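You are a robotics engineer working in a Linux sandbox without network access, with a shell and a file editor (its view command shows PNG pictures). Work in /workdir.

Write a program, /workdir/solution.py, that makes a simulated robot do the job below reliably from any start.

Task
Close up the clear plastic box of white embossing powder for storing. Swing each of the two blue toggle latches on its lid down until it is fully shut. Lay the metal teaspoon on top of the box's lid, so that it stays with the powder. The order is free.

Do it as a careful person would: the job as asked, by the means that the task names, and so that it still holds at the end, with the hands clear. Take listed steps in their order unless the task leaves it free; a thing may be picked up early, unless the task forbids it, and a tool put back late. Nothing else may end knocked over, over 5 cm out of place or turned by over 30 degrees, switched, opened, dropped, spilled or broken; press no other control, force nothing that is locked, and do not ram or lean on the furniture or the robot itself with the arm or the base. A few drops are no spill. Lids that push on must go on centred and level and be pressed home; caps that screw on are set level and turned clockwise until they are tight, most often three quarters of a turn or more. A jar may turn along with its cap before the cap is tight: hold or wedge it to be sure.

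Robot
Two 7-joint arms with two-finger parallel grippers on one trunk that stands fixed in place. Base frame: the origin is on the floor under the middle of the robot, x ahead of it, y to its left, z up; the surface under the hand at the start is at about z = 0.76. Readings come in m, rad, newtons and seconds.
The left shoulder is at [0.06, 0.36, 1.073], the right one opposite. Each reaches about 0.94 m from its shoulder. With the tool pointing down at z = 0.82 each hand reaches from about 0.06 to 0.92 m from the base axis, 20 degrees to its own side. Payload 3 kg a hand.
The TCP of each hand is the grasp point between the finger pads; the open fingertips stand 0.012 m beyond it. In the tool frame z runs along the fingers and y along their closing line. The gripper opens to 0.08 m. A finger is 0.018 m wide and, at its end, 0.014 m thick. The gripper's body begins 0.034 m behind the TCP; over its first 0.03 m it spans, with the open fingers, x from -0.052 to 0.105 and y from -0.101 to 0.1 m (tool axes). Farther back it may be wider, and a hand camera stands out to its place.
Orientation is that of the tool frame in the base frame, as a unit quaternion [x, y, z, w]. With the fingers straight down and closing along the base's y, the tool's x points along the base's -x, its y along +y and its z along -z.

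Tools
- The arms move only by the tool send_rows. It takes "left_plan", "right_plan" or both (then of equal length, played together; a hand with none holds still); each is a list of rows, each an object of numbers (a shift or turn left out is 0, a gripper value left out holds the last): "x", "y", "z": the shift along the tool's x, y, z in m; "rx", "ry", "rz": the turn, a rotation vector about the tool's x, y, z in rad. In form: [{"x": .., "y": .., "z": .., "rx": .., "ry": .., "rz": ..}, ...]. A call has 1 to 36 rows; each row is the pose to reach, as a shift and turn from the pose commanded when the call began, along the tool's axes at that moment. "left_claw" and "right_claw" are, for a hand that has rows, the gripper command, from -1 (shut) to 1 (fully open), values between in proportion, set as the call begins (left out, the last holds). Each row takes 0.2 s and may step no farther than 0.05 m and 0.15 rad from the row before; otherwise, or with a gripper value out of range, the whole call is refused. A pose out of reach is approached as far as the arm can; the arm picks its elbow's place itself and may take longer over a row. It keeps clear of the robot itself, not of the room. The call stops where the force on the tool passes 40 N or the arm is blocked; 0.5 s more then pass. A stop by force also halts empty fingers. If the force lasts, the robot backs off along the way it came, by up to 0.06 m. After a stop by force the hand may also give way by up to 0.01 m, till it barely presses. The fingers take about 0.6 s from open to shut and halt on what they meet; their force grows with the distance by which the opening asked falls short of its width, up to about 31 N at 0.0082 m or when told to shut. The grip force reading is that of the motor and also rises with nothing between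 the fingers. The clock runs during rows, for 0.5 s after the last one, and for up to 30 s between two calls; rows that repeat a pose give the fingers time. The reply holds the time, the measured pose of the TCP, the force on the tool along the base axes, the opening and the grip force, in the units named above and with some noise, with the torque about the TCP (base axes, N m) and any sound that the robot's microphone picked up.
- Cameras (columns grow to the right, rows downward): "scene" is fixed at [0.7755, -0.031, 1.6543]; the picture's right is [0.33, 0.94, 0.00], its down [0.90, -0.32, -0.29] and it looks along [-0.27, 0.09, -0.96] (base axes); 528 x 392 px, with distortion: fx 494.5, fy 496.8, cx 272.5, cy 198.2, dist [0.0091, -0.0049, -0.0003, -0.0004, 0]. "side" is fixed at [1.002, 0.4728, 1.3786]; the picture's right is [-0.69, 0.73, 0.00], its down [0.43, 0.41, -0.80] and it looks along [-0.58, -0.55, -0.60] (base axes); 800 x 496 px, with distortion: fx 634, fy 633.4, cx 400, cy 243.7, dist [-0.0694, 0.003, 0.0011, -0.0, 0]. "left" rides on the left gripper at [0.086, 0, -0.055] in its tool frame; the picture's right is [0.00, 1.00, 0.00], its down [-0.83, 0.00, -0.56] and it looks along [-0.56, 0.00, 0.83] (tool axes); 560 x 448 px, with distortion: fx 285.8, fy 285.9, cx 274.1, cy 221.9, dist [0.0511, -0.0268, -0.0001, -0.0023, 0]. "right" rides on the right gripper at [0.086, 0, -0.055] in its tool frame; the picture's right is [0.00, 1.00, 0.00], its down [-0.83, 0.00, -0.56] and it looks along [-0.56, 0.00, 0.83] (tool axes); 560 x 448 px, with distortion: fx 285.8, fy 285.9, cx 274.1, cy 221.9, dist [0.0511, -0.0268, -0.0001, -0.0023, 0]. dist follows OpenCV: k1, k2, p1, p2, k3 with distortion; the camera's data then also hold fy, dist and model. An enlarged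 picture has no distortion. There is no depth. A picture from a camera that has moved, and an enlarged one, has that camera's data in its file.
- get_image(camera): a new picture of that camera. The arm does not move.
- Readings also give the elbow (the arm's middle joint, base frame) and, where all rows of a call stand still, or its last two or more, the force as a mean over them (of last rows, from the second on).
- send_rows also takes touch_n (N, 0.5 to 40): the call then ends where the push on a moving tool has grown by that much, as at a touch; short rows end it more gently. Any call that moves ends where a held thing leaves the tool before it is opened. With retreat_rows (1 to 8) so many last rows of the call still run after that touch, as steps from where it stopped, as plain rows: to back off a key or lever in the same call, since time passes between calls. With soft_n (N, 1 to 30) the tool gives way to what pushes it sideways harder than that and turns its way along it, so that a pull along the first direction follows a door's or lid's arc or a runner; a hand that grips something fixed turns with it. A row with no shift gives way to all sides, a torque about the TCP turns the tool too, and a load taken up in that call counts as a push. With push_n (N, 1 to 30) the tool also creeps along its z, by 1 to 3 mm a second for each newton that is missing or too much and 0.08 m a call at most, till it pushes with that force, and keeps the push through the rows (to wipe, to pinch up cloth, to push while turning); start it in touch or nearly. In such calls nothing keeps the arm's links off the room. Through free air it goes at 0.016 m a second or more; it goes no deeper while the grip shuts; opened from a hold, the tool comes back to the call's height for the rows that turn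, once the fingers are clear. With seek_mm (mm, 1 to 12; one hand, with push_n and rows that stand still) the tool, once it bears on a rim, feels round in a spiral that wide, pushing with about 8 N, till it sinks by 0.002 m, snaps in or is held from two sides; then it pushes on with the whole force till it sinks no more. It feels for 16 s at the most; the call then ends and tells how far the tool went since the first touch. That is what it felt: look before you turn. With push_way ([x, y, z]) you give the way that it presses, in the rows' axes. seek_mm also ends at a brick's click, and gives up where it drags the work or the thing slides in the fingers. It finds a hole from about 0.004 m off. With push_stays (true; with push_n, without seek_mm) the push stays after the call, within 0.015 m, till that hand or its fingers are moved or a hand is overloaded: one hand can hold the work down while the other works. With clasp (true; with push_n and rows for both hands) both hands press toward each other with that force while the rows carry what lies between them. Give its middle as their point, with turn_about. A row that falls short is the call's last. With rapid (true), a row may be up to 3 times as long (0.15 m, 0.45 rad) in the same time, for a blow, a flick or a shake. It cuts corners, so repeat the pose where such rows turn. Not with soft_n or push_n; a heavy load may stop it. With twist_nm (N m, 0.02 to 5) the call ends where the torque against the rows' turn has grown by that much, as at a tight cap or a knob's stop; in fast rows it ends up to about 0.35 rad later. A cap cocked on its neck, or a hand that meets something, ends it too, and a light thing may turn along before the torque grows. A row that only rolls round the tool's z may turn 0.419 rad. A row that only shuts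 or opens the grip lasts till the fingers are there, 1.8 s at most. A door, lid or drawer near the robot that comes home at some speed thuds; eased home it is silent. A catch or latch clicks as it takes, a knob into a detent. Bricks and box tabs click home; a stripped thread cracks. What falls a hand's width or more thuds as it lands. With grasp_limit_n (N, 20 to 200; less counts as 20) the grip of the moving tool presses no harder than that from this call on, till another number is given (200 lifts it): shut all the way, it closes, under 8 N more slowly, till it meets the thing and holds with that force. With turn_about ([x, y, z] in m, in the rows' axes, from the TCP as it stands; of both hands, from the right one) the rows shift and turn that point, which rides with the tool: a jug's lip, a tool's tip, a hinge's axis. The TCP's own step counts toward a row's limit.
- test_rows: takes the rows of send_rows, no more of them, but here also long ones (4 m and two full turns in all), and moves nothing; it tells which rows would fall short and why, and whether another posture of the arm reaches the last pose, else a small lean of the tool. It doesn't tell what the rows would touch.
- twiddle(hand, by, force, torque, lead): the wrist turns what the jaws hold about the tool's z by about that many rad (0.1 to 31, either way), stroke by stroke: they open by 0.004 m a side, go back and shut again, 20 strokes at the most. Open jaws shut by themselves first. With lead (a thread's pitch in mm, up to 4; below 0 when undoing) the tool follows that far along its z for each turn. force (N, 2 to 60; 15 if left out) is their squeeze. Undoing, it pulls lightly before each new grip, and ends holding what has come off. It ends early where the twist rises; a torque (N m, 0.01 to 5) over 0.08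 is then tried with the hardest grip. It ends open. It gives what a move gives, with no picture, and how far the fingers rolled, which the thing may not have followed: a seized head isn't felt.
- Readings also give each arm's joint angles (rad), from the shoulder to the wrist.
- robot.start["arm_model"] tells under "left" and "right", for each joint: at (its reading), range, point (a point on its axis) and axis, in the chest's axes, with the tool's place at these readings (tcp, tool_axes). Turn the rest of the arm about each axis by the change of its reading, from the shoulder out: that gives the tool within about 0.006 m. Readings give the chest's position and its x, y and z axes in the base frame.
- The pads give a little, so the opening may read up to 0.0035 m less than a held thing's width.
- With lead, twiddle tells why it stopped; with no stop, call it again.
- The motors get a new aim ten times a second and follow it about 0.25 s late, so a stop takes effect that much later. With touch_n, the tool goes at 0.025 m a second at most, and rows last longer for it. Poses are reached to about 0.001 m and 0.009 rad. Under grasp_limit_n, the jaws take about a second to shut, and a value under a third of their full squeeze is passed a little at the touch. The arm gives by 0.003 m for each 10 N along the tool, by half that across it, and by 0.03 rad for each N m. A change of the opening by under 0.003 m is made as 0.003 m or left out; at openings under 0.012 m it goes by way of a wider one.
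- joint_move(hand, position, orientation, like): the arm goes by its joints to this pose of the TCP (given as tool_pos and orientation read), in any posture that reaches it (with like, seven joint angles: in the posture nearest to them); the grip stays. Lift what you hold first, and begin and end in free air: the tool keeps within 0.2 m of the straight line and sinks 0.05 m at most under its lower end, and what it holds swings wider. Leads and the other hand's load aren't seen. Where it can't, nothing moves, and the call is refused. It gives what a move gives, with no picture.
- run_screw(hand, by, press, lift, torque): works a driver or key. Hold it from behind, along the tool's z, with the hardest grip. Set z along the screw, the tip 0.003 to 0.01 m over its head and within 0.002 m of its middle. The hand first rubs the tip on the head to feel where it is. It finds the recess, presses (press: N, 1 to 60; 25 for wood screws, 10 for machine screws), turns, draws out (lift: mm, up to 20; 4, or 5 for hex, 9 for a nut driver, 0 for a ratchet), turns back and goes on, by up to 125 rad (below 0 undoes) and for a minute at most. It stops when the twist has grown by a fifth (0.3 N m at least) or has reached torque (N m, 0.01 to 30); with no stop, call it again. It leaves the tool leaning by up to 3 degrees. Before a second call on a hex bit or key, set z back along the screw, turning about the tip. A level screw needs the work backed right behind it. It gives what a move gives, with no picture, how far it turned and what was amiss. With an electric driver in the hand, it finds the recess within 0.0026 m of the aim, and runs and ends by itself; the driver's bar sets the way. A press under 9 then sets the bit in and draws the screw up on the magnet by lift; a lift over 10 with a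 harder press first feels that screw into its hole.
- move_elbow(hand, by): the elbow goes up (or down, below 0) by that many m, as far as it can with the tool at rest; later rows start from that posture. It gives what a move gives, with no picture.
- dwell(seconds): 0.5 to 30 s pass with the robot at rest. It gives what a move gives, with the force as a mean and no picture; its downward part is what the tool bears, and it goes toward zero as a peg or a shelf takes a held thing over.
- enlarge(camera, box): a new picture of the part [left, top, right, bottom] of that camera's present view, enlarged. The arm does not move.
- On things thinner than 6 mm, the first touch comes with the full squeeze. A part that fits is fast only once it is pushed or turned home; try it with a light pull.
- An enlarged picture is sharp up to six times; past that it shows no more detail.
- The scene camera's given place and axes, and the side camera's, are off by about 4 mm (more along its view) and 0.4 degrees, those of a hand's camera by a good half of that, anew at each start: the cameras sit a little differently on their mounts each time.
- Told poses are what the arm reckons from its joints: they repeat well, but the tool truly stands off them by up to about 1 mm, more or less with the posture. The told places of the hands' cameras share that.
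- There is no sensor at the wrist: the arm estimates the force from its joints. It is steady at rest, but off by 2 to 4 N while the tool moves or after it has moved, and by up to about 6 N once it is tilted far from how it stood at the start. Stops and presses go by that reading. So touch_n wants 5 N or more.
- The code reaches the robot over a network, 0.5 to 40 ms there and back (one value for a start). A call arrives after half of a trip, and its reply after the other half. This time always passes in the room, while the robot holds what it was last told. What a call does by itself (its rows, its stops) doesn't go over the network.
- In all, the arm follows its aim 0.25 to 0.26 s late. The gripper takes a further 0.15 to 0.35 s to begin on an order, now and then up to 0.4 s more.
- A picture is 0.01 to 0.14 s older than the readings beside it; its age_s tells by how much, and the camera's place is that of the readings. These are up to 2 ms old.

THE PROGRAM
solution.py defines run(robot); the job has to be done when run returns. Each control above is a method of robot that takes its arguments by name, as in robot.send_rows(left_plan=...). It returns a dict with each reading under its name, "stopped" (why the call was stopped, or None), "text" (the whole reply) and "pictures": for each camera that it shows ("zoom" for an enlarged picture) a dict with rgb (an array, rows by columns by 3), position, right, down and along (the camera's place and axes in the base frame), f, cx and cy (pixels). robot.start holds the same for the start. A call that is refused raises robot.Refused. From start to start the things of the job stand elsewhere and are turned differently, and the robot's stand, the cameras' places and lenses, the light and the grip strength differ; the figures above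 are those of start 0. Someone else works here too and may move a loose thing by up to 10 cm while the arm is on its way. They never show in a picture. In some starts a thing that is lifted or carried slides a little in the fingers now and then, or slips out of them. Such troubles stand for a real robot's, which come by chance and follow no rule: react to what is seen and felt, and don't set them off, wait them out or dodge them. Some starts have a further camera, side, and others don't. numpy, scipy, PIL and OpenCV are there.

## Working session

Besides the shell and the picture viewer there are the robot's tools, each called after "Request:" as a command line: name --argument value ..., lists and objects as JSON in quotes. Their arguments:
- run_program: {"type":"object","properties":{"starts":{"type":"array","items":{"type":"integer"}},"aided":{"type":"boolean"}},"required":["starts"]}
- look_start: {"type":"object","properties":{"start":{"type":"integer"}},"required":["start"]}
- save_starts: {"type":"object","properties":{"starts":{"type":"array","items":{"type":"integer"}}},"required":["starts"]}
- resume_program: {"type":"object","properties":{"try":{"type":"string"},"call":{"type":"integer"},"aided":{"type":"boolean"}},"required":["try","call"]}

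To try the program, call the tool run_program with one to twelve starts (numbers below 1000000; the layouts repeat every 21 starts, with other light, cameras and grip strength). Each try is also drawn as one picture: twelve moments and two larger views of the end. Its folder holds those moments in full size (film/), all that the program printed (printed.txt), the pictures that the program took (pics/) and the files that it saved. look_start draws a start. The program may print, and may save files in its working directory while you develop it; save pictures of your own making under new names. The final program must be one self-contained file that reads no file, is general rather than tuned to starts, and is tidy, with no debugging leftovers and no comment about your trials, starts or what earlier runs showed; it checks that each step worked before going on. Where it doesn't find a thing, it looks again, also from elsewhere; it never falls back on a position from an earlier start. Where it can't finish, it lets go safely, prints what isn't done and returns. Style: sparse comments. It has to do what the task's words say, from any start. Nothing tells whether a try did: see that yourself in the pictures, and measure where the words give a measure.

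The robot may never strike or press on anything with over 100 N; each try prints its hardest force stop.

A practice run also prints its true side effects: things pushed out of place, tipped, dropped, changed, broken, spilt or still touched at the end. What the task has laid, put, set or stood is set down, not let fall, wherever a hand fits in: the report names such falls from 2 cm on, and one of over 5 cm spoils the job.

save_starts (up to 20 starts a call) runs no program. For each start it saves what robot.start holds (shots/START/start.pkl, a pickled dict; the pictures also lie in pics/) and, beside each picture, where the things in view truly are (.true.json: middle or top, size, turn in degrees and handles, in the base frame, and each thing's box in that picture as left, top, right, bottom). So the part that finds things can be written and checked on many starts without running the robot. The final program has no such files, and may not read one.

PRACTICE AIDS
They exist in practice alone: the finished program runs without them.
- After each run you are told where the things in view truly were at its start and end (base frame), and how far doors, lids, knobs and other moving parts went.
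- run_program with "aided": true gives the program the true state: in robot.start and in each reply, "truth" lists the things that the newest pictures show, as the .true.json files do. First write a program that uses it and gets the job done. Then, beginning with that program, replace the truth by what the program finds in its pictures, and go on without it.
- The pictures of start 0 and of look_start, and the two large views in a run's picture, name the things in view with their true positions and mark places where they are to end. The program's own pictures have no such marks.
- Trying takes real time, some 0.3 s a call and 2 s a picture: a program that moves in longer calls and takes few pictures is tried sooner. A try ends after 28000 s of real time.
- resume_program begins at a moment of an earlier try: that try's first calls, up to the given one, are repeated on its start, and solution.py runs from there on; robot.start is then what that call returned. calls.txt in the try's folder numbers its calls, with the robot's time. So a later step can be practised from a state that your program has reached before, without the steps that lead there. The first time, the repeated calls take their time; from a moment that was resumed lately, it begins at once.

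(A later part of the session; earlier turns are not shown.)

Request:
run_program --starts '[123,124,125,126,127,128,129,130,131,132,133,134]'

```text
start 123: the program ran to its end; ended at 69 s after 52 calls; force stops 0; side effects: none; picture: runs/018_start123/film.png
truly, at the start (base frame, m): right powder box latch middle [0.774, -0.119, 0.821], turned to 100.0 degrees (shut 0.0, open 100.0); left powder box latch middle [0.687, 0.054, 0.821], turned to 100.0 degrees (shut 0.0, open 100.0); teaspoon middle [0.436, -0.228, 0.767], turned 47.0 degrees; powder box lid middle [0.731, -0.033, 0.815], turned -63.0 degrees; powder tray middle [0.715, 0.22, 0.77], turned -4.0 degrees; embossing powder box middle [0.731, -0.033, 0.789], turned -63.0 degrees; large clear stamp middle [0.645, -0.255, 0.769], turned -82.0 degrees; scrap paper middle [0.725, 0.37, 0.76], its own corners [[0.648, 0.419, 0.76], [0.654, 0.314, 0.76], [0.802, 0.321, 0.76], [0.796, 0.426, 0.76]], 100% lying open; card front middle [0.9, 0.22, 0.76], turned -86.0 degrees; heat tool switch middle [0.728, -0.327, 0.792], turned to -0.0 degrees (shut 0.0, open -22.0); heat tool middle [0.762, -0.35, 0.792], turned 10.0 degrees; brush cap middle [0.798, -0.127, 0.774], turned 13.0 degrees; small clear stamp middle [0.96, 0.045, 0.769], turned -70.0 degrees; ink pad lid middle [0.883, -0.085, 0.775], turned -76.0 degrees; watermark ink pad middle [0.883, -0.085, 0.77], turned -76.0 degrees; anti-static powder brush middle [0.792, -0.181, 0.778], turned 13.0 degrees
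truly, at the end (base frame, m): right powder box latch middle [0.772, -0.116, 0.811], turned to -0.0 degrees (shut 0.0, open 100.0); left powder box latch middle [0.69, 0.05, 0.811], turned to -0.0 degrees (shut 0.0, open 100.0); teaspoon middle [0.728, -0.027, 0.826], turned 116.0 degrees; powder box lid middle [0.731, -0.033, 0.815], turned -64.0 degrees; piece of twine middle [0.59, 0.468, 0.761]; dust cloth middle [0.715, 0.545, 0.761], its own corners [[0.642, 0.63, 0.761], [0.629, 0.473, 0.764], [0.785, 0.46, 0.764], [0.799, 0.617, 0.762]], 100% lying open; heat tool switch middle [0.728, -0.327, 0.792], turned to -0.0 degrees (shut 0.0, open -22.0); scrap paper middle [0.725, 0.37, 0.76], its own corners [[0.648, 0.419, 0.76], [0.654, 0.314, 0.76], [0.802, 0.321, 0.76], [0.796, 0.426, 0.76]], 100% lying open; heat tool middle [0.762, -0.35, 0.792], turned 10.0 degrees; large clear stamp middle [0.645, -0.255, 0.769], turned -82.0 degrees; tweezer arm middle [0.789, -0.447, 0.768], turned to -0.0 degrees (shut 0.0, open 4.0); cross-lock tweezers middle [0.807, -0.44, 0.77], turned -6.0 degrees; gel pen middle [0.654, -0.774, 0.764], turned -92.0 degrees; powder tray middle [0.715, 0.22, 0.77], turned -4.0 degrees; heat tool cord middle [0.818, -0.604, 0.768]; gift box lid middle [0.86, 0.56, 0.794], turned -82.0 degrees
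truly, parts that move: right powder box latch turns from 0 (shut) to 100 (open) degrees: 100 at the start, -0 to 100 on the way, -0 at the end; left powder box latch turns from 0 (shut) to 100 (open) degrees: 100 at the start, -0 to 100 on the way, -0 at the end; heat tool switch turns from 0 (shut) to -22 (open) degrees: -0 at the start, -0 to -0 on the way, -0 at the end; wire stand turns from 0 (shut) to 62 (open) degrees: -0 at the start, -0 to -0 on the way, -0 at the end; tweezer arm turns from 0 (shut) to 4 (open) degrees: -0 at the start, -0 to -0 on the way, -0 at the end
Setback: the spoon is not where it was.
Setback: the spoon is not where it was.
Done: both latches are shut and the spoon lies on the lid.

start 124: the program ran to its end; ended at 59 s after 39 calls; force stops 0; side effects: none; picture: runs/018_start124/film.png
truly, at the start (base frame, m): right powder box latch middle [0.724, -0.019, 0.821], turned to 100.0 degrees (shut 0.0, open 100.0); left powder box latch middle [0.637, 0.153, 0.821], turned to 100.0 degrees (shut 0.0, open 100.0); teaspoon middle [0.252, 0.12, 0.767], turned 87.0 degrees; powder box lid middle [0.681, 0.067, 0.815], turned -63.0 degrees; heat tool switch middle [0.678, -0.227, 0.792], turned to -0.0 degrees (shut 0.0, open -22.0); large clear stamp middle [0.595, -0.155, 0.769], turned -82.0 degrees; powder tray middle [0.665, 0.32, 0.77], turned -4.0 degrees; heat tool middle [0.712, -0.25, 0.792], turned 10.0 degrees; scrap paper middle [0.675, 0.47, 0.76], its own corners [[0.598, 0.518, 0.76], [0.604, 0.414, 0.76], [0.752, 0.421, 0.76], [0.746, 0.526, 0.76]], 100% lying open; anti-static powder brush middle [0.742, -0.081, 0.778], turned 13.0 degrees; piece of twine middle [0.541, 0.568, 0.761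]; wire stand middle [0.777, -0.239, 0.773], turned to -0.0 degrees (shut 0.0, open 62.0); cross-lock tweezers middle [0.757, -0.341, 0.77], turned -6.0 degrees; tweezer arm middle [0.739, -0.347, 0.768], turned to -0.0 degrees (shut 0.0, open 4.0); craft mat middle [0.75, -0.1, 0.761], turned -90.0 degrees; embossing powder box middle [0.681, 0.067, 0.789], turned -63.0 degrees
truly, at the end (base frame, m): right powder box latch middle [0.722, -0.017, 0.811], turned to -0.0 degrees (shut 0.0, open 100.0); left powder box latch middle [0.64, 0.149, 0.811], turned to -0.0 degrees (shut 0.0, open 100.0); teaspoon middle [0.678, 0.072, 0.826], turned 116.0 degrees; powder box lid middle [0.681, 0.066, 0.815], turned -64.0 degrees; piece of twine middle [0.541, 0.568, 0.761]; scrap paper middle [0.675, 0.47, 0.76], its own corners [[0.598, 0.518, 0.76], [0.604, 0.414, 0.76], [0.752, 0.421, 0.76], [0.746, 0.526, 0.76]], 100% lying open; gel pen middle [0.603, -0.675, 0.764], turned -92.0 degrees; powder tray middle [0.665, 0.32, 0.77], turned -4.0 degrees; dust cloth middle [0.665, 0.645, 0.761], its own corners [[0.592, 0.73, 0.761], [0.579, 0.573, 0.764], [0.735, 0.559, 0.764], [0.749, 0.717, 0.762]], 100% lying open; heat tool cord middle [0.768, -0.504, 0.768]; tweezer arm middle [0.739, -0.347, 0.768], turned to -0.0 degrees (shut 0.0, open 4.0); cross-lock tweezers middle [0.757, -0.341, 0.77], turned -6.0 degrees; heat tool middle [0.712, -0.25, 0.792], turned 10.0 degrees; heat tool switch middle [0.678, -0.227, 0.792], turned to -0.0 degrees (shut 0.0, open -22.0); gel pen middle [0.707, -0.689, 0.764], turned -83.0 degrees; card strip middle [0.55, -0.8, 0.76], turned -87.0 degrees
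truly, parts that move: right powder box latch turns from 0 (shut) to 100 (open) degrees: 100 at the start, -0 to 100 on the way, -0 at the end; left powder box latch turns from 0 (shut) to 100 (open) degrees: 100 at the start, -0 to 100 on the way, -0 at the end; heat tool switch turns from 0 (shut) to -22 (open) degrees: -0 at the start, -0 to -0 on the way, -0 at the end; wire stand turns from 0 (shut) to 62 (open) degrees: -0 at the start, -0 to -0 on the way, -0 at the end; tweezer arm turns from 0 (shut) to 4 (open) degrees: -0 at the start, -0 to -0 on the way, -0 at the end
Done: both latches are shut and the spoon lies on the lid.

start 125: the program ran to its end; ended at 55 s after 39 calls; force stops 0; side effects: none; picture: runs/018_start125/film.png
truly, at the start (base frame, m): right powder box latch middle [0.774, -0.069, 0.821], turned to 100.0 degrees (shut 0.0, open 100.0); left powder box latch middle [0.687, 0.103, 0.821], turned to 100.0 degrees (shut 0.0, open 100.0); teaspoon middle [0.434, -0.086, 0.767], turned 43.0 degrees; powder box lid middle [0.731, 0.017, 0.815], turned -63.0 degrees; large clear stamp middle [0.645, -0.205, 0.769], turned -82.0 degrees; heat tool switch middle [0.728, -0.277, 0.792], turned to -0.0 degrees (shut 0.0, open -22.0); powder tray middle [0.715, 0.27, 0.77], turned -4.0 degrees; heat tool middle [0.762, -0.3, 0.792], turned 10.0 degrees; anti-static powder brush middle [0.792, -0.131, 0.778], turned 13.0 degrees; embossing powder box middle [0.731, 0.017, 0.789], turned -63.0 degrees; craft mat middle [0.8, -0.15, 0.761], turned -90.0 degrees; brush cap middle [0.798, -0.077, 0.774], turned 13.0 degrees; scrap paper middle [0.725, 0.42, 0.76], its own corners [[0.648, 0.468, 0.76], [0.654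, 0.364, 0.76], [0.802, 0.371, 0.76], [0.796, 0.476, 0.76]], 100% lying open; piece of twine middle [0.591, 0.518, 0.761]; wire stand middle [0.827, -0.289, 0.773], turned to -0.0 degrees (shut 0.0, open 62.0); cross-lock tweezers middle [0.807, -0.391, 0.77], turned -6.0 degrees
truly, at the end (base frame, m): right powder box latch middle [0.772, -0.067, 0.811], turned to -0.0 degrees (shut 0.0, open 100.0); left powder box latch middle [0.689, 0.099, 0.811], turned to -0.0 degrees (shut 0.0, open 100.0); teaspoon middle [0.729, 0.022, 0.826], turned 117.0 degrees; powder box lid middle [0.731, 0.016, 0.815], turned -63.0 degrees; piece of twine middle [0.591, 0.518, 0.761]; scrap paper middle [0.725, 0.42, 0.76], its own corners [[0.648, 0.468, 0.76], [0.654, 0.364, 0.76], [0.802, 0.371, 0.76], [0.796, 0.476, 0.76]], 100% lying open; dust cloth middle [0.715, 0.595, 0.761], its own corners [[0.642, 0.68, 0.761], [0.629, 0.523, 0.764], [0.785, 0.509, 0.764], [0.799, 0.667, 0.762]], 100% lying open; heat tool switch middle [0.728, -0.277, 0.792], turned to -0.0 degrees (shut 0.0, open -22.0); heat tool middle [0.762, -0.3, 0.792], turned 10.0 degrees; gel pen middle [0.653, -0.725, 0.764], turned -92.0 degrees; tweezer arm middle [0.789, -0.397, 0.768], turned to -0.0 degrees (shut 0.0, open 4.0); powder tray middle [0.715, 0.27, 0.77], turned -4.0 degrees; cross-lock tweezers middle [0.807, -0.391, 0.77], turned -6.0 degrees; large clear stamp middle [0.645, -0.205, 0.769], turned -82.0 degrees; heat tool cord middle [0.818, -0.554, 0.768]; gift box lid middle [0.86, 0.61, 0.794], turned -82.0 degrees
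truly, parts that move: right powder box latch turns from 0 (shut) to 100 (open) degrees: 100 at the start, 0 to 100 on the way, -0 at the end; left powder box latch turns from 0 (shut) to 100 (open) degrees: 100 at the start, -0 to 100 on the way, -0 at the end; heat tool switch turns from 0 (shut) to -22 (open) degrees: -0 at the start, -0 to -0 on the way, -0 at the end; wire stand turns from 0 (shut) to 62 (open) degrees: -0 at the start, -0 to -0 on the way, -0 at the end; tweezer arm turns from 0 (shut) to 4 (open) degrees: -0 at the start, -0 to -0 on the way, -0 at the end
Done: both latches are shut and the spoon lies on the lid.

start 126: the program ran to its end; ended at 95 s after 67 calls; force stops 0; side effects: none; picture: runs/018_start126/film.png
truly, at the start (base frame, m): right powder box latch middle [0.724, -0.019, 0.821], turned to 100.0 degrees (shut 0.0, open 100.0); left powder box latch middle [0.637, 0.153, 0.821], turned to 100.0 degrees (shut 0.0, open 100.0); teaspoon middle [0.351, -0.077, 0.767], turned 158.0 degrees; powder box lid middle [0.681, 0.067, 0.815], turned -63.0 degrees; large clear stamp middle [0.595, -0.155, 0.769], turned -82.0 degrees; heat tool switch middle [0.678, -0.227, 0.792], turned to -0.0 degrees (shut 0.0, open -22.0); powder tray middle [0.665, 0.32, 0.77], turned -4.0 degrees; heat tool middle [0.712, -0.25, 0.792], turned 10.0 degrees; embossing powder box middle [0.681, 0.067, 0.789], turned -63.0 degrees; anti-static powder brush middle [0.742, -0.081, 0.778], turned 13.0 degrees; scrap paper middle [0.675, 0.47, 0.76], its own corners [[0.598, 0.518, 0.76], [0.604, 0.414, 0.76], [0.752, 0.421, 0.76], [0.746, 0.526, 0.76]], 100% lying open; wire stand middle [0.777, -0.239, 0.773], turned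 to -0.0 degrees (shut 0.0, open 62.0); craft mat middle [0.75, -0.1, 0.761], turned -90.0 degrees; cross-lock tweezers middle [0.757, -0.341, 0.77], turned -6.0 degrees; tweezer arm middle [0.739, -0.347, 0.768], turned to -0.0 degrees (shut 0.0, open 4.0); brush cap middle [0.748, -0.027, 0.774], turned 13.0 degrees
truly, at the end (base frame, m): right powder box latch middle [0.723, -0.016, 0.811], turned to -0.0 degrees (shut 0.0, open 100.0); left powder box latch middle [0.64, 0.149, 0.811], turned to -0.0 degrees (shut 0.0, open 100.0); teaspoon middle [0.679, 0.074, 0.826], turned 117.0 degrees; powder box lid middle [0.681, 0.067, 0.815], turned -63.0 degrees; piece of twine middle [0.541, 0.568, 0.761]; scrap paper middle [0.675, 0.47, 0.76], its own corners [[0.598, 0.518, 0.76], [0.604, 0.414, 0.76], [0.752, 0.421, 0.76], [0.746, 0.526, 0.76]], 100% lying open; gel pen middle [0.603, -0.675, 0.764], turned -92.0 degrees; powder tray middle [0.665, 0.32, 0.77], turned -4.0 degrees; dust cloth middle [0.665, 0.645, 0.761], its own corners [[0.592, 0.73, 0.761], [0.579, 0.573, 0.764], [0.735, 0.559, 0.764], [0.749, 0.717, 0.762]], 100% lying open; heat tool cord middle [0.768, -0.504, 0.768]; tweezer arm middle [0.739, -0.347, 0.768], turned to -0.0 degrees (shut 0.0, open 4.0); cross-lock tweezers middle [0.757, -0.341, 0.77], turned -6.0 degrees; heat tool middle [0.712, -0.25, 0.792], turned 10.0 degrees; heat tool switch middle [0.678, -0.227, 0.792], turned to -0.0 degrees (shut 0.0, open -22.0); gel pen middle [0.707, -0.689, 0.764], turned -83.0 degrees; card strip middle [0.55, -0.8, 0.76], turned -87.0 degrees
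truly, parts that move: right powder box latch turns from 0 (shut) to 100 (open) degrees: 100 at the start, -0 to 100 on the way, -0 at the end; left powder box latch turns from 0 (shut) to 100 (open) degrees: 100 at the start, -0 to 100 on the way, -0 at the end; heat tool switch turns from 0 (shut) to -22 (open) degrees: -0 at the start, -0 to -0 on the way, -0 at the end; wire stand turns from 0 (shut) to 62 (open) degrees: -0 at the start, -0 to -0 on the way, -0 at the end; tweezer arm turns from 0 (shut) to 4 (open) degrees: -0 at the start, -0 to -0 on the way, -0 at the end
Setback: the spoon slipped out.
Setback: the spoon slipped out.
Setback: the spoon is not where it was.
Done: both latches are shut and the spoon lies on the lid.

start 127: the program ran to its end; ended at 176 s after 129 calls; force stops 0; side effects: none; picture: runs/018_start127/film.png
truly, at the start (base frame, m): right powder box latch middle [0.724, -0.069, 0.821], turned to 100.0 degrees (shut 0.0, open 100.0); left powder box latch middle [0.637, 0.103, 0.821], turned to 100.0 degrees (shut 0.0, open 100.0); teaspoon middle [0.318, 0.025, 0.767], turned 66.0 degrees; powder box lid middle [0.681, 0.017, 0.815], turned -63.0 degrees; large clear stamp middle [0.595, -0.205, 0.769], turned -82.0 degrees; heat tool switch middle [0.678, -0.277, 0.792], turned to -0.0 degrees (shut 0.0, open -22.0); heat tool middle [0.712, -0.3, 0.792], turned 10.0 degrees; anti-static powder brush middle [0.742, -0.131, 0.778], turned 13.0 degrees; craft mat middle [0.75, -0.15, 0.761], turned -90.0 degrees; brush cap middle [0.748, -0.077, 0.774], turned 13.0 degrees; wire stand middle [0.777, -0.289, 0.773], turned to -0.0 degrees (shut 0.0, open 62.0); heart tag middle [0.803, -0.144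, 0.763], turned -69.0 degrees; embossing powder box middle [0.681, 0.017, 0.789], turned -63.0 degrees; cross-lock tweezers middle [0.757, -0.391, 0.77], turned -6.0 degrees; tweezer arm middle [0.739, -0.397, 0.768], turned to -0.0 degrees (shut 0.0, open 4.0); powder tray middle [0.665, 0.27, 0.77], turned -4.0 degrees
truly, at the end (base frame, m): right powder box latch middle [0.722, -0.066, 0.811], turned to -0.0 degrees (shut 0.0, open 100.0); left powder box latch middle [0.639, 0.1, 0.811], turned to -0.0 degrees (shut 0.0, open 100.0); teaspoon middle [0.68, 0.016, 0.826], turned 116.0 degrees; powder box lid middle [0.681, 0.017, 0.815], turned -63.0 degrees; piece of twine middle [0.541, 0.518, 0.761]; scrap paper middle [0.675, 0.42, 0.76], its own corners [[0.598, 0.468, 0.76], [0.604, 0.364, 0.76], [0.752, 0.371, 0.76], [0.746, 0.476, 0.76]], 100% lying open; dust cloth middle [0.665, 0.595, 0.761], its own corners [[0.592, 0.68, 0.761], [0.579, 0.523, 0.764], [0.735, 0.509, 0.764], [0.749, 0.667, 0.762]], 100% lying open; heat tool switch middle [0.678, -0.277, 0.792], turned to -0.0 degrees (shut 0.0, open -22.0); heat tool middle [0.712, -0.3, 0.792], turned 10.0 degrees; tweezer arm middle [0.739, -0.397, 0.768], turned to -0.0 degrees (shut 0.0, open 4.0); cross-lock tweezers middle [0.757, -0.391, 0.77], turned -6.0 degrees; gel pen middle [0.603, -0.725, 0.764], turned -92.0 degrees; powder tray middle [0.665, 0.27, 0.77], turned -4.0 degrees; heat tool cord middle [0.768, -0.554, 0.768]; large clear stamp middle [0.595, -0.205, 0.769], turned -82.0 degrees; gift box lid middle [0.81, 0.61, 0.794], turned -82.0 degrees
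truly, parts that move: right powder box latch turns from 0 (shut) to 100 (open) degrees: 100 at the start, -0 to 100 on the way, -0 at the end; left powder box latch turns from 0 (shut) to 100 (open) degrees: 100 at the start, -0 to 100 on the way, -0 at the end; heat tool switch turns from 0 (shut) to -22 (open) degrees: -0 at the start, -0 to -0 on the way, -0 at the end; wire stand turns from 0 (shut) to 62 (open) degrees: -0 at the start, -0 to -0 on the way, -0 at the end; tweezer arm turns from 0 (shut) to 4 (open) degrees: -0 at the start, -0 to -0 on the way, -0 at the end
Setback: the spoon is not where it was.
Setback: the spoon is not where it was.
Setback: the spoon is not where it was.
Setback: the spoon is not where it was.
Setback: the spoon is not where it was.
Setback: the spoon is not where it was.
Setback: the spoon slipped out.
Setback: the spoon slipped out.
Done: both latches are shut and the spoon lies on the lid.

start 128: the program ran to its end; ended at 55 s after 39 calls; force stops 0; side effects: none; picture: runs/018_start128/film.png
truly, at the start (base frame, m): right powder box latch middle [0.724, -0.119, 0.821], turned to 100.0 degrees (shut 0.0, open 100.0); left powder box latch middle [0.637, 0.054, 0.821], turned to 100.0 degrees (shut 0.0, open 100.0); teaspoon middle [0.454, 0.046, 0.767], turned 78.0 degrees; powder box lid middle [0.681, -0.033, 0.815], turned -63.0 degrees; powder tray middle [0.665, 0.22, 0.77], turned -4.0 degrees; large clear stamp middle [0.595, -0.255, 0.769], turned -82.0 degrees; scrap paper middle [0.675, 0.37, 0.76], its own corners [[0.598, 0.419, 0.76], [0.604, 0.314, 0.76], [0.752, 0.321, 0.76], [0.746, 0.426, 0.76]], 100% lying open; card front middle [0.85, 0.22, 0.76], turned -86.0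 degrees; heat tool switch middle [0.678, -0.327, 0.792], turned to -0.0 degrees (shut 0.0, open -22.0); embossing powder box middle [0.681, -0.033, 0.789], turned -63.0 degrees; heat tool middle [0.712, -0.35, 0.792], turned 10.0 degrees; anti-static powder brush middle [0.742, -0.181, 0.778], turned 13.0 degrees; piece of twine middle [0.54, 0.468, 0.761]; craft mat middle [0.75, -0.2, 0.761], turned -90.0 degrees; small clear stamp middle [0.91, 0.045, 0.769], turned -70.0 degrees; brush cap middle [0.748, -0.127, 0.774], turned 13.0 degrees
truly, at the end (base frame, m): right powder box latch middle [0.722, -0.116, 0.811], turned to -0.0 degrees (shut 0.0, open 100.0); left powder box latch middle [0.639, 0.05, 0.811], turned to -0.0 degrees (shut 0.0, open 100.0); teaspoon middle [0.681, -0.034, 0.826], turned 118.0 degrees; powder box lid middle [0.681, -0.033, 0.815], turned -63.0 degrees; piece of twine middle [0.54, 0.468, 0.761]; dust cloth middle [0.665, 0.545, 0.761], its own corners [[0.592, 0.63, 0.761], [0.579, 0.473, 0.764], [0.735, 0.46, 0.764], [0.749, 0.617, 0.762]], 100% lying open; heat tool switch middle [0.678, -0.327, 0.792], turned to -0.0 degrees (shut 0.0, open -22.0); scrap paper middle [0.675, 0.37, 0.76], its own corners [[0.598, 0.419, 0.76], [0.604, 0.314, 0.76], [0.752, 0.321, 0.76], [0.746, 0.426, 0.76]], 100% lying open; heat tool middle [0.712, -0.35, 0.792], turned 10.0 degrees; tweezer arm middle [0.739, -0.447, 0.768], turned to -0.0 degrees (shut 0.0, open 4.0); large clear stamp middle [0.595, -0.255, 0.769], turned -82.0 degrees; cross-lock tweezers middle [0.757, -0.44, 0.77], turned -6.0 degrees; heat tool cord middle [0.768, -0.604, 0.768]; gift box lid middle [0.81, 0.56, 0.794], turned -82.0 degrees; wire stand middle [0.777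, -0.339, 0.773], turned to -0.0 degrees (shut 0.0, open 62.0); powder tray middle [0.665, 0.22, 0.77], turned -4.0 degrees
truly, parts that move: right powder box latch turns from 0 (shut) to 100 (open) degrees: 100 at the start, -0 to 100 on the way, -0 at the end; left powder box latch turns from 0 (shut) to 100 (open) degrees: 100 at the start, -0 to 100 on the way, -0 at the end; heat tool switch turns from 0 (shut) to -22 (open) degrees: -0 at the start, -0 to -0 on the way, -0 at the end; wire stand turns from 0 (shut) to 62 (open) degrees: -0 at the start, -0 to -0 on the way, -0 at the end; tweezer arm turns from 0 (shut) to 4 (open) degrees: -0 at the start, -0 to -0 on the way, -0 at the end
Done: both latches are shut and the spoon lies on the lid.

start 129: the program ran to its end; ended at 85 s after 64 calls; force stops 0; side effects: none; picture: runs/018_start129/film.png
truly, at the start (base frame, m): right powder box latch middle [0.724, -0.069, 0.821], turned to 100.0 degrees (shut 0.0, open 100.0); left powder box latch middle [0.637, 0.103, 0.821], turned to 100.0 degrees (shut 0.0, open 100.0); teaspoon middle [0.297, 0.21, 0.767], turned 137.0 degrees; powder box lid middle [0.681, 0.017, 0.815], turned -63.0 degrees; large clear stamp middle [0.595, -0.205, 0.769], turned -82.0 degrees; heat tool switch middle [0.678, -0.277, 0.792], turned to -0.0 degrees (shut 0.0, open -22.0); powder tray middle [0.665, 0.27, 0.77], turned -4.0 degrees; heat tool middle [0.712, -0.3, 0.792], turned 10.0 degrees; anti-static powder brush middle [0.742, -0.131, 0.778], turned 13.0 degrees; craft mat middle [0.75, -0.15, 0.761], turned -90.0 degrees; scrap paper middle [0.675, 0.42, 0.76], its own corners [[0.598, 0.468, 0.76], [0.604, 0.364, 0.76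], [0.752, 0.371, 0.76], [0.746, 0.476, 0.76]], 100% lying open; wire stand middle [0.777, -0.289, 0.773], turned to -0.0 degrees (shut 0.0, open 62.0); embossing powder box middle [0.681, 0.017, 0.789], turned -63.0 degrees; brush cap middle [0.748, -0.077, 0.774], turned 13.0 degrees; cross-lock tweezers middle [0.757, -0.391, 0.77], turned -6.0 degrees; tweezer arm middle [0.739, -0.397, 0.768], turned to -0.0 degrees (shut 0.0, open 4.0)
truly, at the end (base frame, m): right powder box latch middle [0.723, -0.067, 0.811], turned to -0.0 degrees (shut 0.0, open 100.0); left powder box latch middle [0.639, 0.098, 0.811], turned to -0.0 degrees (shut 0.0, open 100.0); teaspoon middle [0.675, 0.019, 0.826], turned 121.0 degrees; powder box lid middle [0.681, 0.016, 0.815], turned -63.0 degrees; piece of twine middle [0.541, 0.518, 0.761]; scrap paper middle [0.675, 0.42, 0.76], its own corners [[0.598, 0.468, 0.76], [0.604, 0.364, 0.76], [0.752, 0.371, 0.76], [0.746, 0.476, 0.76]], 100% lying open; dust cloth middle [0.665, 0.595, 0.761], its own corners [[0.592, 0.68, 0.761], [0.579, 0.523, 0.764], [0.735, 0.509, 0.764], [0.749, 0.667, 0.762]], 100% lying open; heat tool switch middle [0.678, -0.277, 0.792], turned to -0.0 degrees (shut 0.0, open -22.0); heat tool middle [0.712, -0.3, 0.792], turned 10.0 degrees; tweezer arm middle [0.739, -0.397, 0.768], turned to -0.0 degrees (shut 0.0, open 4.0); cross-lock tweezers middle [0.757, -0.391, 0.77], turned -6.0 degrees; powder tray middle [0.665, 0.27, 0.77], turned -4.0 degrees; gel pen middle [0.603, -0.725, 0.764], turned -92.0 degrees; heat tool cord middle [0.768, -0.554, 0.768]; large clear stamp middle [0.595, -0.205, 0.769], turned -82.0 degrees; gift box lid middle [0.81, 0.61, 0.794], turned -82.0 degrees
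truly, parts that move: right powder box latch turns from 0 (shut) to 100 (open) degrees: 100 at the start, -0 to 100 on the way, -0 at the end; left powder box latch turns from 0 (shut) to 100 (open) degrees: 100 at the start, -0 to 100 on the way, -0 at the end; heat tool switch turns from 0 (shut) to -22 (open) degrees: -0 at the start, -0 to -0 on the way, -0 at the end; wire stand turns from 0 (shut) to 62 (open) degrees: -0 at the start, -0 to -0 on the way, -0 at the end; tweezer arm turns from 0 (shut) to 4 (open) degrees: -0 at the start, -0 to -0 on the way, -0 at the end
Setback: the spoon is not where it was.
Setback: the spoon is not where it was.
Setback: the spoon slipped out.
Done: both latches are shut and the spoon lies on the lid.

start 130: the program ran to its end; ended at 71 s after 51 calls; force stops 0; side effects: none; picture: runs/018_start130/film.png
truly, at the start (base frame, m): right powder box latch middle [0.724, -0.119, 0.821], turned to 100.0 degrees (shut 0.0, open 100.0); left powder box latch middle [0.637, 0.053, 0.821], turned to 100.0 degrees (shut 0.0, open 100.0); teaspoon middle [0.323, -0.066, 0.767], turned 77.0 degrees; powder box lid middle [0.681, -0.033, 0.815], turned -63.0 degrees; large clear stamp middle [0.595, -0.255, 0.769], turned -82.0 degrees; heat tool switch middle [0.678, -0.327, 0.792], turned to -0.0 degrees (shut 0.0, open -22.0); heat tool middle [0.712, -0.35, 0.792], turned 10.0 degrees; powder tray middle [0.665, 0.22, 0.77], turned -4.0 degrees; anti-static powder brush middle [0.742, -0.181, 0.778], turned 13.0 degrees; embossing powder box middle [0.681, -0.033, 0.789], turned -63.0 degrees; craft mat middle [0.75, -0.2, 0.761], turned -90.0 degrees; brush cap middle [0.748, -0.127,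 0.774], turned 13.0 degrees; wire stand middle [0.777, -0.339, 0.773], turned to -0.0 degrees (shut 0.0, open 62.0); cross-lock tweezers middle [0.757, -0.441, 0.77], turned -6.0 degrees; tweezer arm middle [0.739, -0.447, 0.768], turned to -0.0 degrees (shut 0.0, open 4.0); scrap paper middle [0.675, 0.37, 0.76], its own corners [[0.598, 0.418, 0.76], [0.604, 0.314, 0.76], [0.752, 0.321, 0.76], [0.746, 0.426, 0.76]], 100% lying open
truly, at the end (base frame, m): right powder box latch middle [0.722, -0.116, 0.811], turned to -0.0 degrees (shut 0.0, open 100.0); left powder box latch middle [0.64, 0.05, 0.811], turned to -0.0 degrees (shut 0.0, open 100.0); teaspoon middle [0.681, -0.033, 0.826], turned 114.0 degrees; powder box lid middle [0.681, -0.033, 0.815], turned -64.0 degrees; piece of twine middle [0.541, 0.468, 0.761]; heat tool switch middle [0.678, -0.327, 0.792], turned to -0.0 degrees (shut 0.0, open -22.0); scrap paper middle [0.675, 0.37, 0.76], its own corners [[0.598, 0.418, 0.76], [0.604, 0.314, 0.76], [0.752, 0.321, 0.76], [0.746, 0.426, 0.76]], 100% lying open; heat tool middle [0.712, -0.35, 0.792], turned 10.0 degrees; tweezer arm middle [0.739, -0.447, 0.768], turned to -0.0 degrees (shut 0.0, open 4.0); large clear stamp middle [0.595, -0.255, 0.769], turned -82.0 degrees; cross-lock tweezers middle [0.757, -0.441, 0.77], turned -6.0 degrees; heat tool cord middle [0.768, -0.604, 0.768]; wire stand middle [0.777, -0.339, 0.773], turned to -0.0 degrees (shut 0.0, open 62.0); powder tray middle [0.665, 0.22, 0.77], turned -4.0 degrees; gel pen middle [0.603, -0.775, 0.764], turned -92.0 degrees; anti-static powder brush middle [0.742, -0.181, 0.778], turned 13.0 degrees
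truly, parts that move: right powder box latch turns from 0 (shut) to 100 (open) degrees: 100 at the start, -0 to 100 on the way, -0 at the end; left powder box latch turns from 0 (shut) to 100 (open) degrees: 100 at the start, -0 to 100 on the way, -0 at the end; heat tool switch turns from 0 (shut) to -22 (open) degrees: -0 at the start, -0 to -0 on the way, -0 at the end; wire stand turns from 0 (shut) to 62 (open) degrees: -0 at the start, -0 to -0 on the way, -0 at the end; tweezer arm turns from 0 (shut) to 4 (open) degrees: -0 at the start, -0 to -0 on the way, -0 at the end
Setback: the spoon slipped out.
Done: both latches are shut and the spoon lies on the lid.

start 131: the program ran to its end; ended at 56 s after 39 calls; force stops 0; side effects: none; picture: runs/018_start131/film.png
truly, at the start (base frame, m): right powder box latch middle [0.724, -0.069, 0.821], turned to 100.0 degrees (shut 0.0, open 100.0); left powder box latch middle [0.637, 0.103, 0.821], turned to 100.0 degrees (shut 0.0, open 100.0); teaspoon middle [0.34, -0.038, 0.767], turned -123.0 degrees; powder box lid middle [0.681, 0.017, 0.815], turned -63.0 degrees; powder tray middle [0.665, 0.27, 0.77], turned -4.0 degrees; scrap paper middle [0.675, 0.42, 0.76], its own corners [[0.598, 0.468, 0.76], [0.604, 0.364, 0.76], [0.752, 0.371, 0.76], [0.746, 0.476, 0.76]], 100% lying open; large clear stamp middle [0.595, -0.205, 0.769], turned -82.0 degrees; piece of twine middle [0.541, 0.518, 0.761]; heat tool switch middle [0.678, -0.277, 0.792], turned to -0.0 degrees (shut 0.0, open -22.0); card front middle [0.85, 0.27, 0.76], turned -86.0 degrees; heat tool middle [0.712, -0.3, 0.792], turned 10.0 degrees; dust cloth middle [0.665, 0.595, 0.761], its own corners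 [[0.592, 0.68, 0.761], [0.579, 0.523, 0.764], [0.735, 0.509, 0.764], [0.749, 0.667, 0.762]], 100% lying open; anti-static powder brush middle [0.742, -0.131, 0.778], turned 13.0 degrees; stamp scrubber middle [0.88, 0.47, 0.767], turned -94.0 degrees; craft mat middle [0.75, -0.15, 0.761], turned -90.0 degrees; embossing powder box middle [0.681, 0.017, 0.789], turned -63.0 degrees
truly, at the end (base frame, m): right powder box latch middle [0.722, -0.066, 0.811], turned to -0.0 degrees (shut 0.0, open 100.0); left powder box latch middle [0.639, 0.1, 0.811], turned to -0.0 degrees (shut 0.0, open 100.0); teaspoon middle [0.684, 0.011, 0.826], turned -64.0 degrees; powder box lid middle [0.681, 0.017, 0.815], turned -63.0 degrees; scrap paper middle [0.675, 0.42, 0.76], its own corners [[0.598, 0.468, 0.76], [0.604, 0.364, 0.76], [0.752, 0.371, 0.76], [0.746, 0.476, 0.76]], 100% lying open; dust cloth middle [0.665, 0.595, 0.761], its own corners [[0.592, 0.68, 0.761], [0.579, 0.523, 0.764], [0.735, 0.509, 0.764], [0.749, 0.667, 0.762]], 100% lying open; heat tool switch middle [0.678, -0.277, 0.792], turned to -0.0 degrees (shut 0.0, open -22.0); heat tool middle [0.712, -0.3, 0.792], turned 10.0 degrees; tweezer arm middle [0.739, -0.397, 0.768], turned to -0.0 degrees (shut 0.0, open 4.0); cross-lock tweezers middle [0.757, -0.391, 0.77], turned -6.0 degrees; powder tray middle [0.665, 0.27, 0.77], turned -4.0 degrees; gel pen middle [0.603, -0.725, 0.764], turned -92.0 degrees; heat tool cord middle [0.768, -0.554, 0.768]; large clear stamp middle [0.595, -0.205, 0.769], turned -82.0 degrees; wire stand middle [0.777, -0.289, 0.773], turned to -0.0 degrees (shut 0.0, open 62.0); gel pen middle [0.707, -0.739, 0.764], turned -83.0 degrees
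truly, parts that move: right powder box latch turns from 0 (shut) to 100 (open) degrees: 100 at the start, -0 to 100 on the way, -0 at the end; left powder box latch turns from 0 (shut) to 100 (open) degrees: 100 at the start, 0 to 100 on the way, -0 at the end; heat tool switch turns from 0 (shut) to -22 (open) degrees: -0 at the start, -0 to -0 on the way, -0 at the end; wire stand turns from 0 (shut) to 62 (open) degrees: -0 at the start, -0 to -0 on the way, -0 at the end; tweezer arm turns from 0 (shut) to 4 (open) degrees: -0 at the start, -0 to -0 on the way, -0 at the end
Done: both latches are shut and the spoon lies on the lid.

start 132: the program ran to its end; ended at 74 s after 52 calls; force stops 0; side effects: none; picture: runs/018_start132/film.png
truly, at the start (base frame, m): right powder box latch middle [0.724, -0.069, 0.821], turned to 100.0 degrees (shut 0.0, open 100.0); left powder box latch middle [0.637, 0.103, 0.821], turned to 100.0 degrees (shut 0.0, open 100.0); teaspoon middle [0.261, -0.23, 0.767], turned 104.0 degrees; powder box lid middle [0.681, 0.017, 0.815], turned -63.0 degrees; powder tray middle [0.665, 0.27, 0.77], turned -4.0 degrees; large clear stamp middle [0.595, -0.205, 0.769], turned -82.0 degrees; heat tool switch middle [0.678, -0.277, 0.792], turned to -0.0 degrees (shut 0.0, open -22.0); heat tool middle [0.712, -0.3, 0.792], turned 10.0 degrees; scrap paper middle [0.675, 0.42, 0.76], its own corners [[0.598, 0.468, 0.76], [0.604, 0.364, 0.76], [0.752, 0.371, 0.76], [0.746, 0.476, 0.76]], 100% lying open; embossing powder box middle [0.681, 0.017, 0.789], turned -63.0 degrees; anti-static powder brush middle [0.742, -0.131, 0.778], turned 13.0 degrees; piece of twine middle [0.541, 0.518, 0.761]; craft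 mat middle [0.75, -0.15, 0.761], turned -90.0 degrees; brush cap middle [0.748, -0.077, 0.774], turned 13.0 degrees; wire stand middle [0.777, -0.289, 0.773], turned to -0.0 degrees (shut 0.0, open 62.0); heart tag middle [0.803, -0.144, 0.763], turned -69.0 degrees
truly, at the end (base frame, m): right powder box latch middle [0.722, -0.066, 0.811], turned to -0.0 degrees (shut 0.0, open 100.0); left powder box latch middle [0.639, 0.1, 0.811], turned to -0.0 degrees (shut 0.0, open 100.0); teaspoon middle [0.68, 0.016, 0.826], turned 119.0 degrees; powder box lid middle [0.681, 0.017, 0.815], turned -63.0 degrees; piece of twine middle [0.541, 0.518, 0.761]; scrap paper middle [0.675, 0.42, 0.76], its own corners [[0.598, 0.468, 0.76], [0.604, 0.364, 0.76], [0.752, 0.371, 0.76], [0.746, 0.476, 0.76]], 100% lying open; dust cloth middle [0.665, 0.595, 0.761], its own corners [[0.592, 0.68, 0.761], [0.579, 0.523, 0.764], [0.735, 0.509, 0.764], [0.749, 0.667, 0.762]], 100% lying open; heat tool switch middle [0.678, -0.277, 0.792], turned to -0.0 degrees (shut 0.0, open -22.0); heat tool middle [0.712, -0.3, 0.792], turned 10.0 degrees; tweezer arm middle [0.739, -0.397, 0.768], turned to -0.0 degrees (shut 0.0, open 4.0); cross-lock tweezers middle [0.757, -0.391, 0.77], turned -6.0 degrees; powder tray middle [0.665, 0.27, 0.77], turned -4.0 degrees; gel pen middle [0.603, -0.725, 0.764], turned -92.0 degrees; heat tool cord middle [0.768, -0.554, 0.768]; large clear stamp middle [0.595, -0.205, 0.769], turned -82.0 degrees; gift box middle [0.81, 0.61, 0.78], turned -82.0 degrees
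truly, parts that move: right powder box latch turns from 0 (shut) to 100 (open) degrees: 100 at the start, -0 to 100 on the way, -0 at the end; left powder box latch turns from 0 (shut) to 100 (open) degrees: 100 at the start, -0 to 100 on the way, -0 at the end; heat tool switch turns from 0 (shut) to -22 (open) degrees: -0 at the start, -0 to -0 on the way, -0 at the end; wire stand turns from 0 (shut) to 62 (open) degrees: -0 at the start, -0 to -0 on the way, -0 at the end; tweezer arm turns from 0 (shut) to 4 (open) degrees: -0 at the start, -0 to -0 on the way, -0 at the end
Setback: the spoon is not where it was.
Setback: the spoon is not where it was.
Done: both latches are shut and the spoon lies on the lid.

start 133: the program ran to its end; ended at 55 s after 39 calls; force stops 0; side effects: none; picture: runs/018_start133/film.png
truly, at the start (base frame, m): right powder box latch middle [0.724, -0.069, 0.821], turned to 100.0 degrees (shut 0.0, open 100.0); left powder box latch middle [0.637, 0.103, 0.821], turned to 100.0 degrees (shut 0.0, open 100.0); teaspoon middle [0.362, 0.072, 0.767], turned 136.0 degrees; powder box lid middle [0.681, 0.017, 0.815], turned -63.0 degrees; powder tray middle [0.665, 0.27, 0.77], turned -4.0 degrees; large clear stamp middle [0.595, -0.205, 0.769], turned -82.0 degrees; scrap paper middle [0.675, 0.42, 0.76], its own corners [[0.598, 0.468, 0.76], [0.604, 0.364, 0.76], [0.752, 0.371, 0.76], [0.746, 0.476, 0.76]], 100% lying open; heat tool switch middle [0.678, -0.277, 0.792], turned to -0.0 degrees (shut 0.0, open -22.0); card front middle [0.85, 0.27, 0.76], turned -86.0 degrees; embossing powder box middle [0.681, 0.017, 0.789], turned -63.0 degrees; heat tool middle [0.712, -0.3, 0.792], turned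 10.0 degrees; anti-static powder brush middle [0.742, -0.131, 0.778], turned 13.0 degrees; piece of twine middle [0.541, 0.518, 0.761]; brush cap middle [0.748, -0.077, 0.774], turned 13.0 degrees; craft mat middle [0.75, -0.15, 0.761], turned -90.0 degrees; wire stand middle [0.777, -0.289, 0.773], turned to -0.0 degrees (shut 0.0, open 62.0)
truly, at the end (base frame, m): right powder box latch middle [0.723, -0.066, 0.811], turned to -0.0 degrees (shut 0.0, open 100.0); left powder box latch middle [0.64, 0.099, 0.811], turned to -0.0 degrees (shut 0.0, open 100.0); teaspoon middle [0.678, 0.023, 0.826], turned 116.0 degrees; powder box lid middle [0.681, 0.016, 0.815], turned -63.0 degrees; piece of twine middle [0.541, 0.518, 0.761]; scrap paper middle [0.675, 0.42, 0.76], its own corners [[0.598, 0.468, 0.76], [0.604, 0.364, 0.76], [0.752, 0.371, 0.76], [0.746, 0.476, 0.76]], 100% lying open; dust cloth middle [0.665, 0.595, 0.761], its own corners [[0.592, 0.68, 0.761], [0.579, 0.523, 0.764], [0.735, 0.509, 0.764], [0.749, 0.667, 0.762]], 100% lying open; heat tool switch middle [0.678, -0.277, 0.792], turned to -0.0 degrees (shut 0.0, open -22.0); heat tool middle [0.712, -0.3, 0.792], turned 10.0 degrees; tweezer arm middle [0.739, -0.397, 0.768], turned to -0.0 degrees (shut 0.0, open 4.0); cross-lock tweezers middle [0.757, -0.391, 0.77], turned -6.0 degrees; powder tray middle [0.665, 0.27, 0.77], turned -4.0 degrees; gel pen middle [0.603, -0.725, 0.764], turned -92.0 degrees; heat tool cord middle [0.768, -0.554, 0.768]; large clear stamp middle [0.595, -0.205, 0.769], turned -82.0 degrees; wire stand middle [0.777, -0.289, 0.773], turned to -0.0 degrees (shut 0.0, open 62.0)
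truly, parts that move: right powder box latch turns from 0 (shut) to 100 (open) degrees: 100 at the start, -0 to 100 on the way, -0 at the end; left powder box latch turns from 0 (shut) to 100 (open) degrees: 100 at the start, -0 to 100 on the way, -0 at the end; heat tool switch turns from 0 (shut) to -22 (open) degrees: -0 at the start, -0 to -0 on the way, -0 at the end; wire stand turns from 0 (shut) to 62 (open) degrees: -0 at the start, -0 to -0 on the way, -0 at the end; tweezer arm turns from 0 (shut) to 4 (open) degrees: -0 at the start, -0 to -0 on the way, -0 at the end
Done: both latches are shut and the spoon lies on the lid.

start 134: the program ran to its end; ended at 57 s after 39 calls; force stops 0; side effects: none; picture: runs/018_start134/film.png
truly, at the start (base frame, m): right powder box latch middle [0.724, -0.119, 0.821], turned to 100.0 degrees (shut 0.0, open 100.0); left powder box latch middle [0.637, 0.053, 0.821], turned to 100.0 degrees (shut 0.0, open 100.0); teaspoon middle [0.302, 0.07, 0.767], turned -65.0 degrees; powder box lid middle [0.681, -0.033, 0.815], turned -63.0 degrees; heat tool switch middle [0.678, -0.327, 0.792], turned to -0.0 degrees (shut 0.0, open -22.0); large clear stamp middle [0.595, -0.255, 0.769], turned -82.0 degrees; heat tool middle [0.712, -0.35, 0.792], turned 10.0 degrees; powder tray middle [0.665, 0.22, 0.77], turned -4.0 degrees; anti-static powder brush middle [0.742, -0.181, 0.778], turned 13.0 degrees; wire stand middle [0.777, -0.339, 0.773], turned to -0.0 degrees (shut 0.0, open 62.0); craft mat middle [0.75, -0.2, 0.761], turned -90.0 degrees; cross-lock tweezers middle [0.757, -0.441, 0.77], turned -6.0 degrees; tweezer arm middle [0.739, -0.447, 0.768], turned to -0.0 degrees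 (shut 0.0, open 4.0); brush cap middle [0.748, -0.127, 0.774], turned 13.0 degrees; scrap paper middle [0.675, 0.37, 0.76], its own corners [[0.598, 0.418, 0.76], [0.604, 0.314, 0.76], [0.752, 0.321, 0.76], [0.746, 0.426, 0.76]], 100% lying open; heart tag middle [0.803, -0.194, 0.763], turned -69.0 degrees
truly, at the end (base frame, m): right powder box latch middle [0.722, -0.115, 0.811], turned to -0.0 degrees (shut 0.0, open 100.0); left powder box latch middle [0.639, 0.051, 0.811], turned to -0.0 degrees (shut 0.0, open 100.0); teaspoon middle [0.68, -0.033, 0.826], turned -63.0 degrees; powder box lid middle [0.68, -0.032, 0.815], turned -64.0 degrees; piece of twine middle [0.541, 0.468, 0.761]; heat tool switch middle [0.678, -0.327, 0.792], turned to -0.0 degrees (shut 0.0, open -22.0); scrap paper middle [0.675, 0.37, 0.76], its own corners [[0.598, 0.418, 0.76], [0.604, 0.314, 0.76], [0.752, 0.321, 0.76], [0.746, 0.426, 0.76]], 100% lying open; heat tool middle [0.712, -0.35, 0.792], turned 10.0 degrees; large clear stamp middle [0.595, -0.255, 0.769], turned -82.0 degrees; tweezer arm middle [0.739, -0.447, 0.768], turned to -0.0 degrees (shut 0.0, open 4.0); cross-lock tweezers middle [0.757, -0.441, 0.77], turned -6.0 degrees; heat tool cord middle [0.768, -0.604, 0.768]; wire stand middle [0.777, -0.339, 0.773], turned to -0.0 degrees (shut 0.0, open 62.0); powder tray middle [0.665, 0.22, 0.77], turned -4.0 degrees; gel pen middle [0.603, -0.775, 0.764], turned -92.0 degrees; anti-static powder brush middle [0.742, -0.181, 0.778], turned 13.0 degrees
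truly, parts that move: right powder box latch turns from 0 (shut) to 100 (open) degrees: 100 at the start, -0 to 100 on the way, -0 at the end; left powder box latch turns from 0 (shut) to 100 (open) degrees: 100 at the start, -0 to 100 on the way, -0 at the end; heat tool switch turns from 0 (shut) to -22 (open) degrees: -0 at the start, -0 to -0 on the way, -0 at the end; wire stand turns from 0 (shut) to 62 (open) degrees: -0 at the start, -0 to -0 on the way, -0 at the end; tweezer arm turns from 0 (shut) to 4 (open) degrees: -0 at the start, -0 to -0 on the way, -0 at the end
Done: both latches are shut and the spoon lies on the lid.
```

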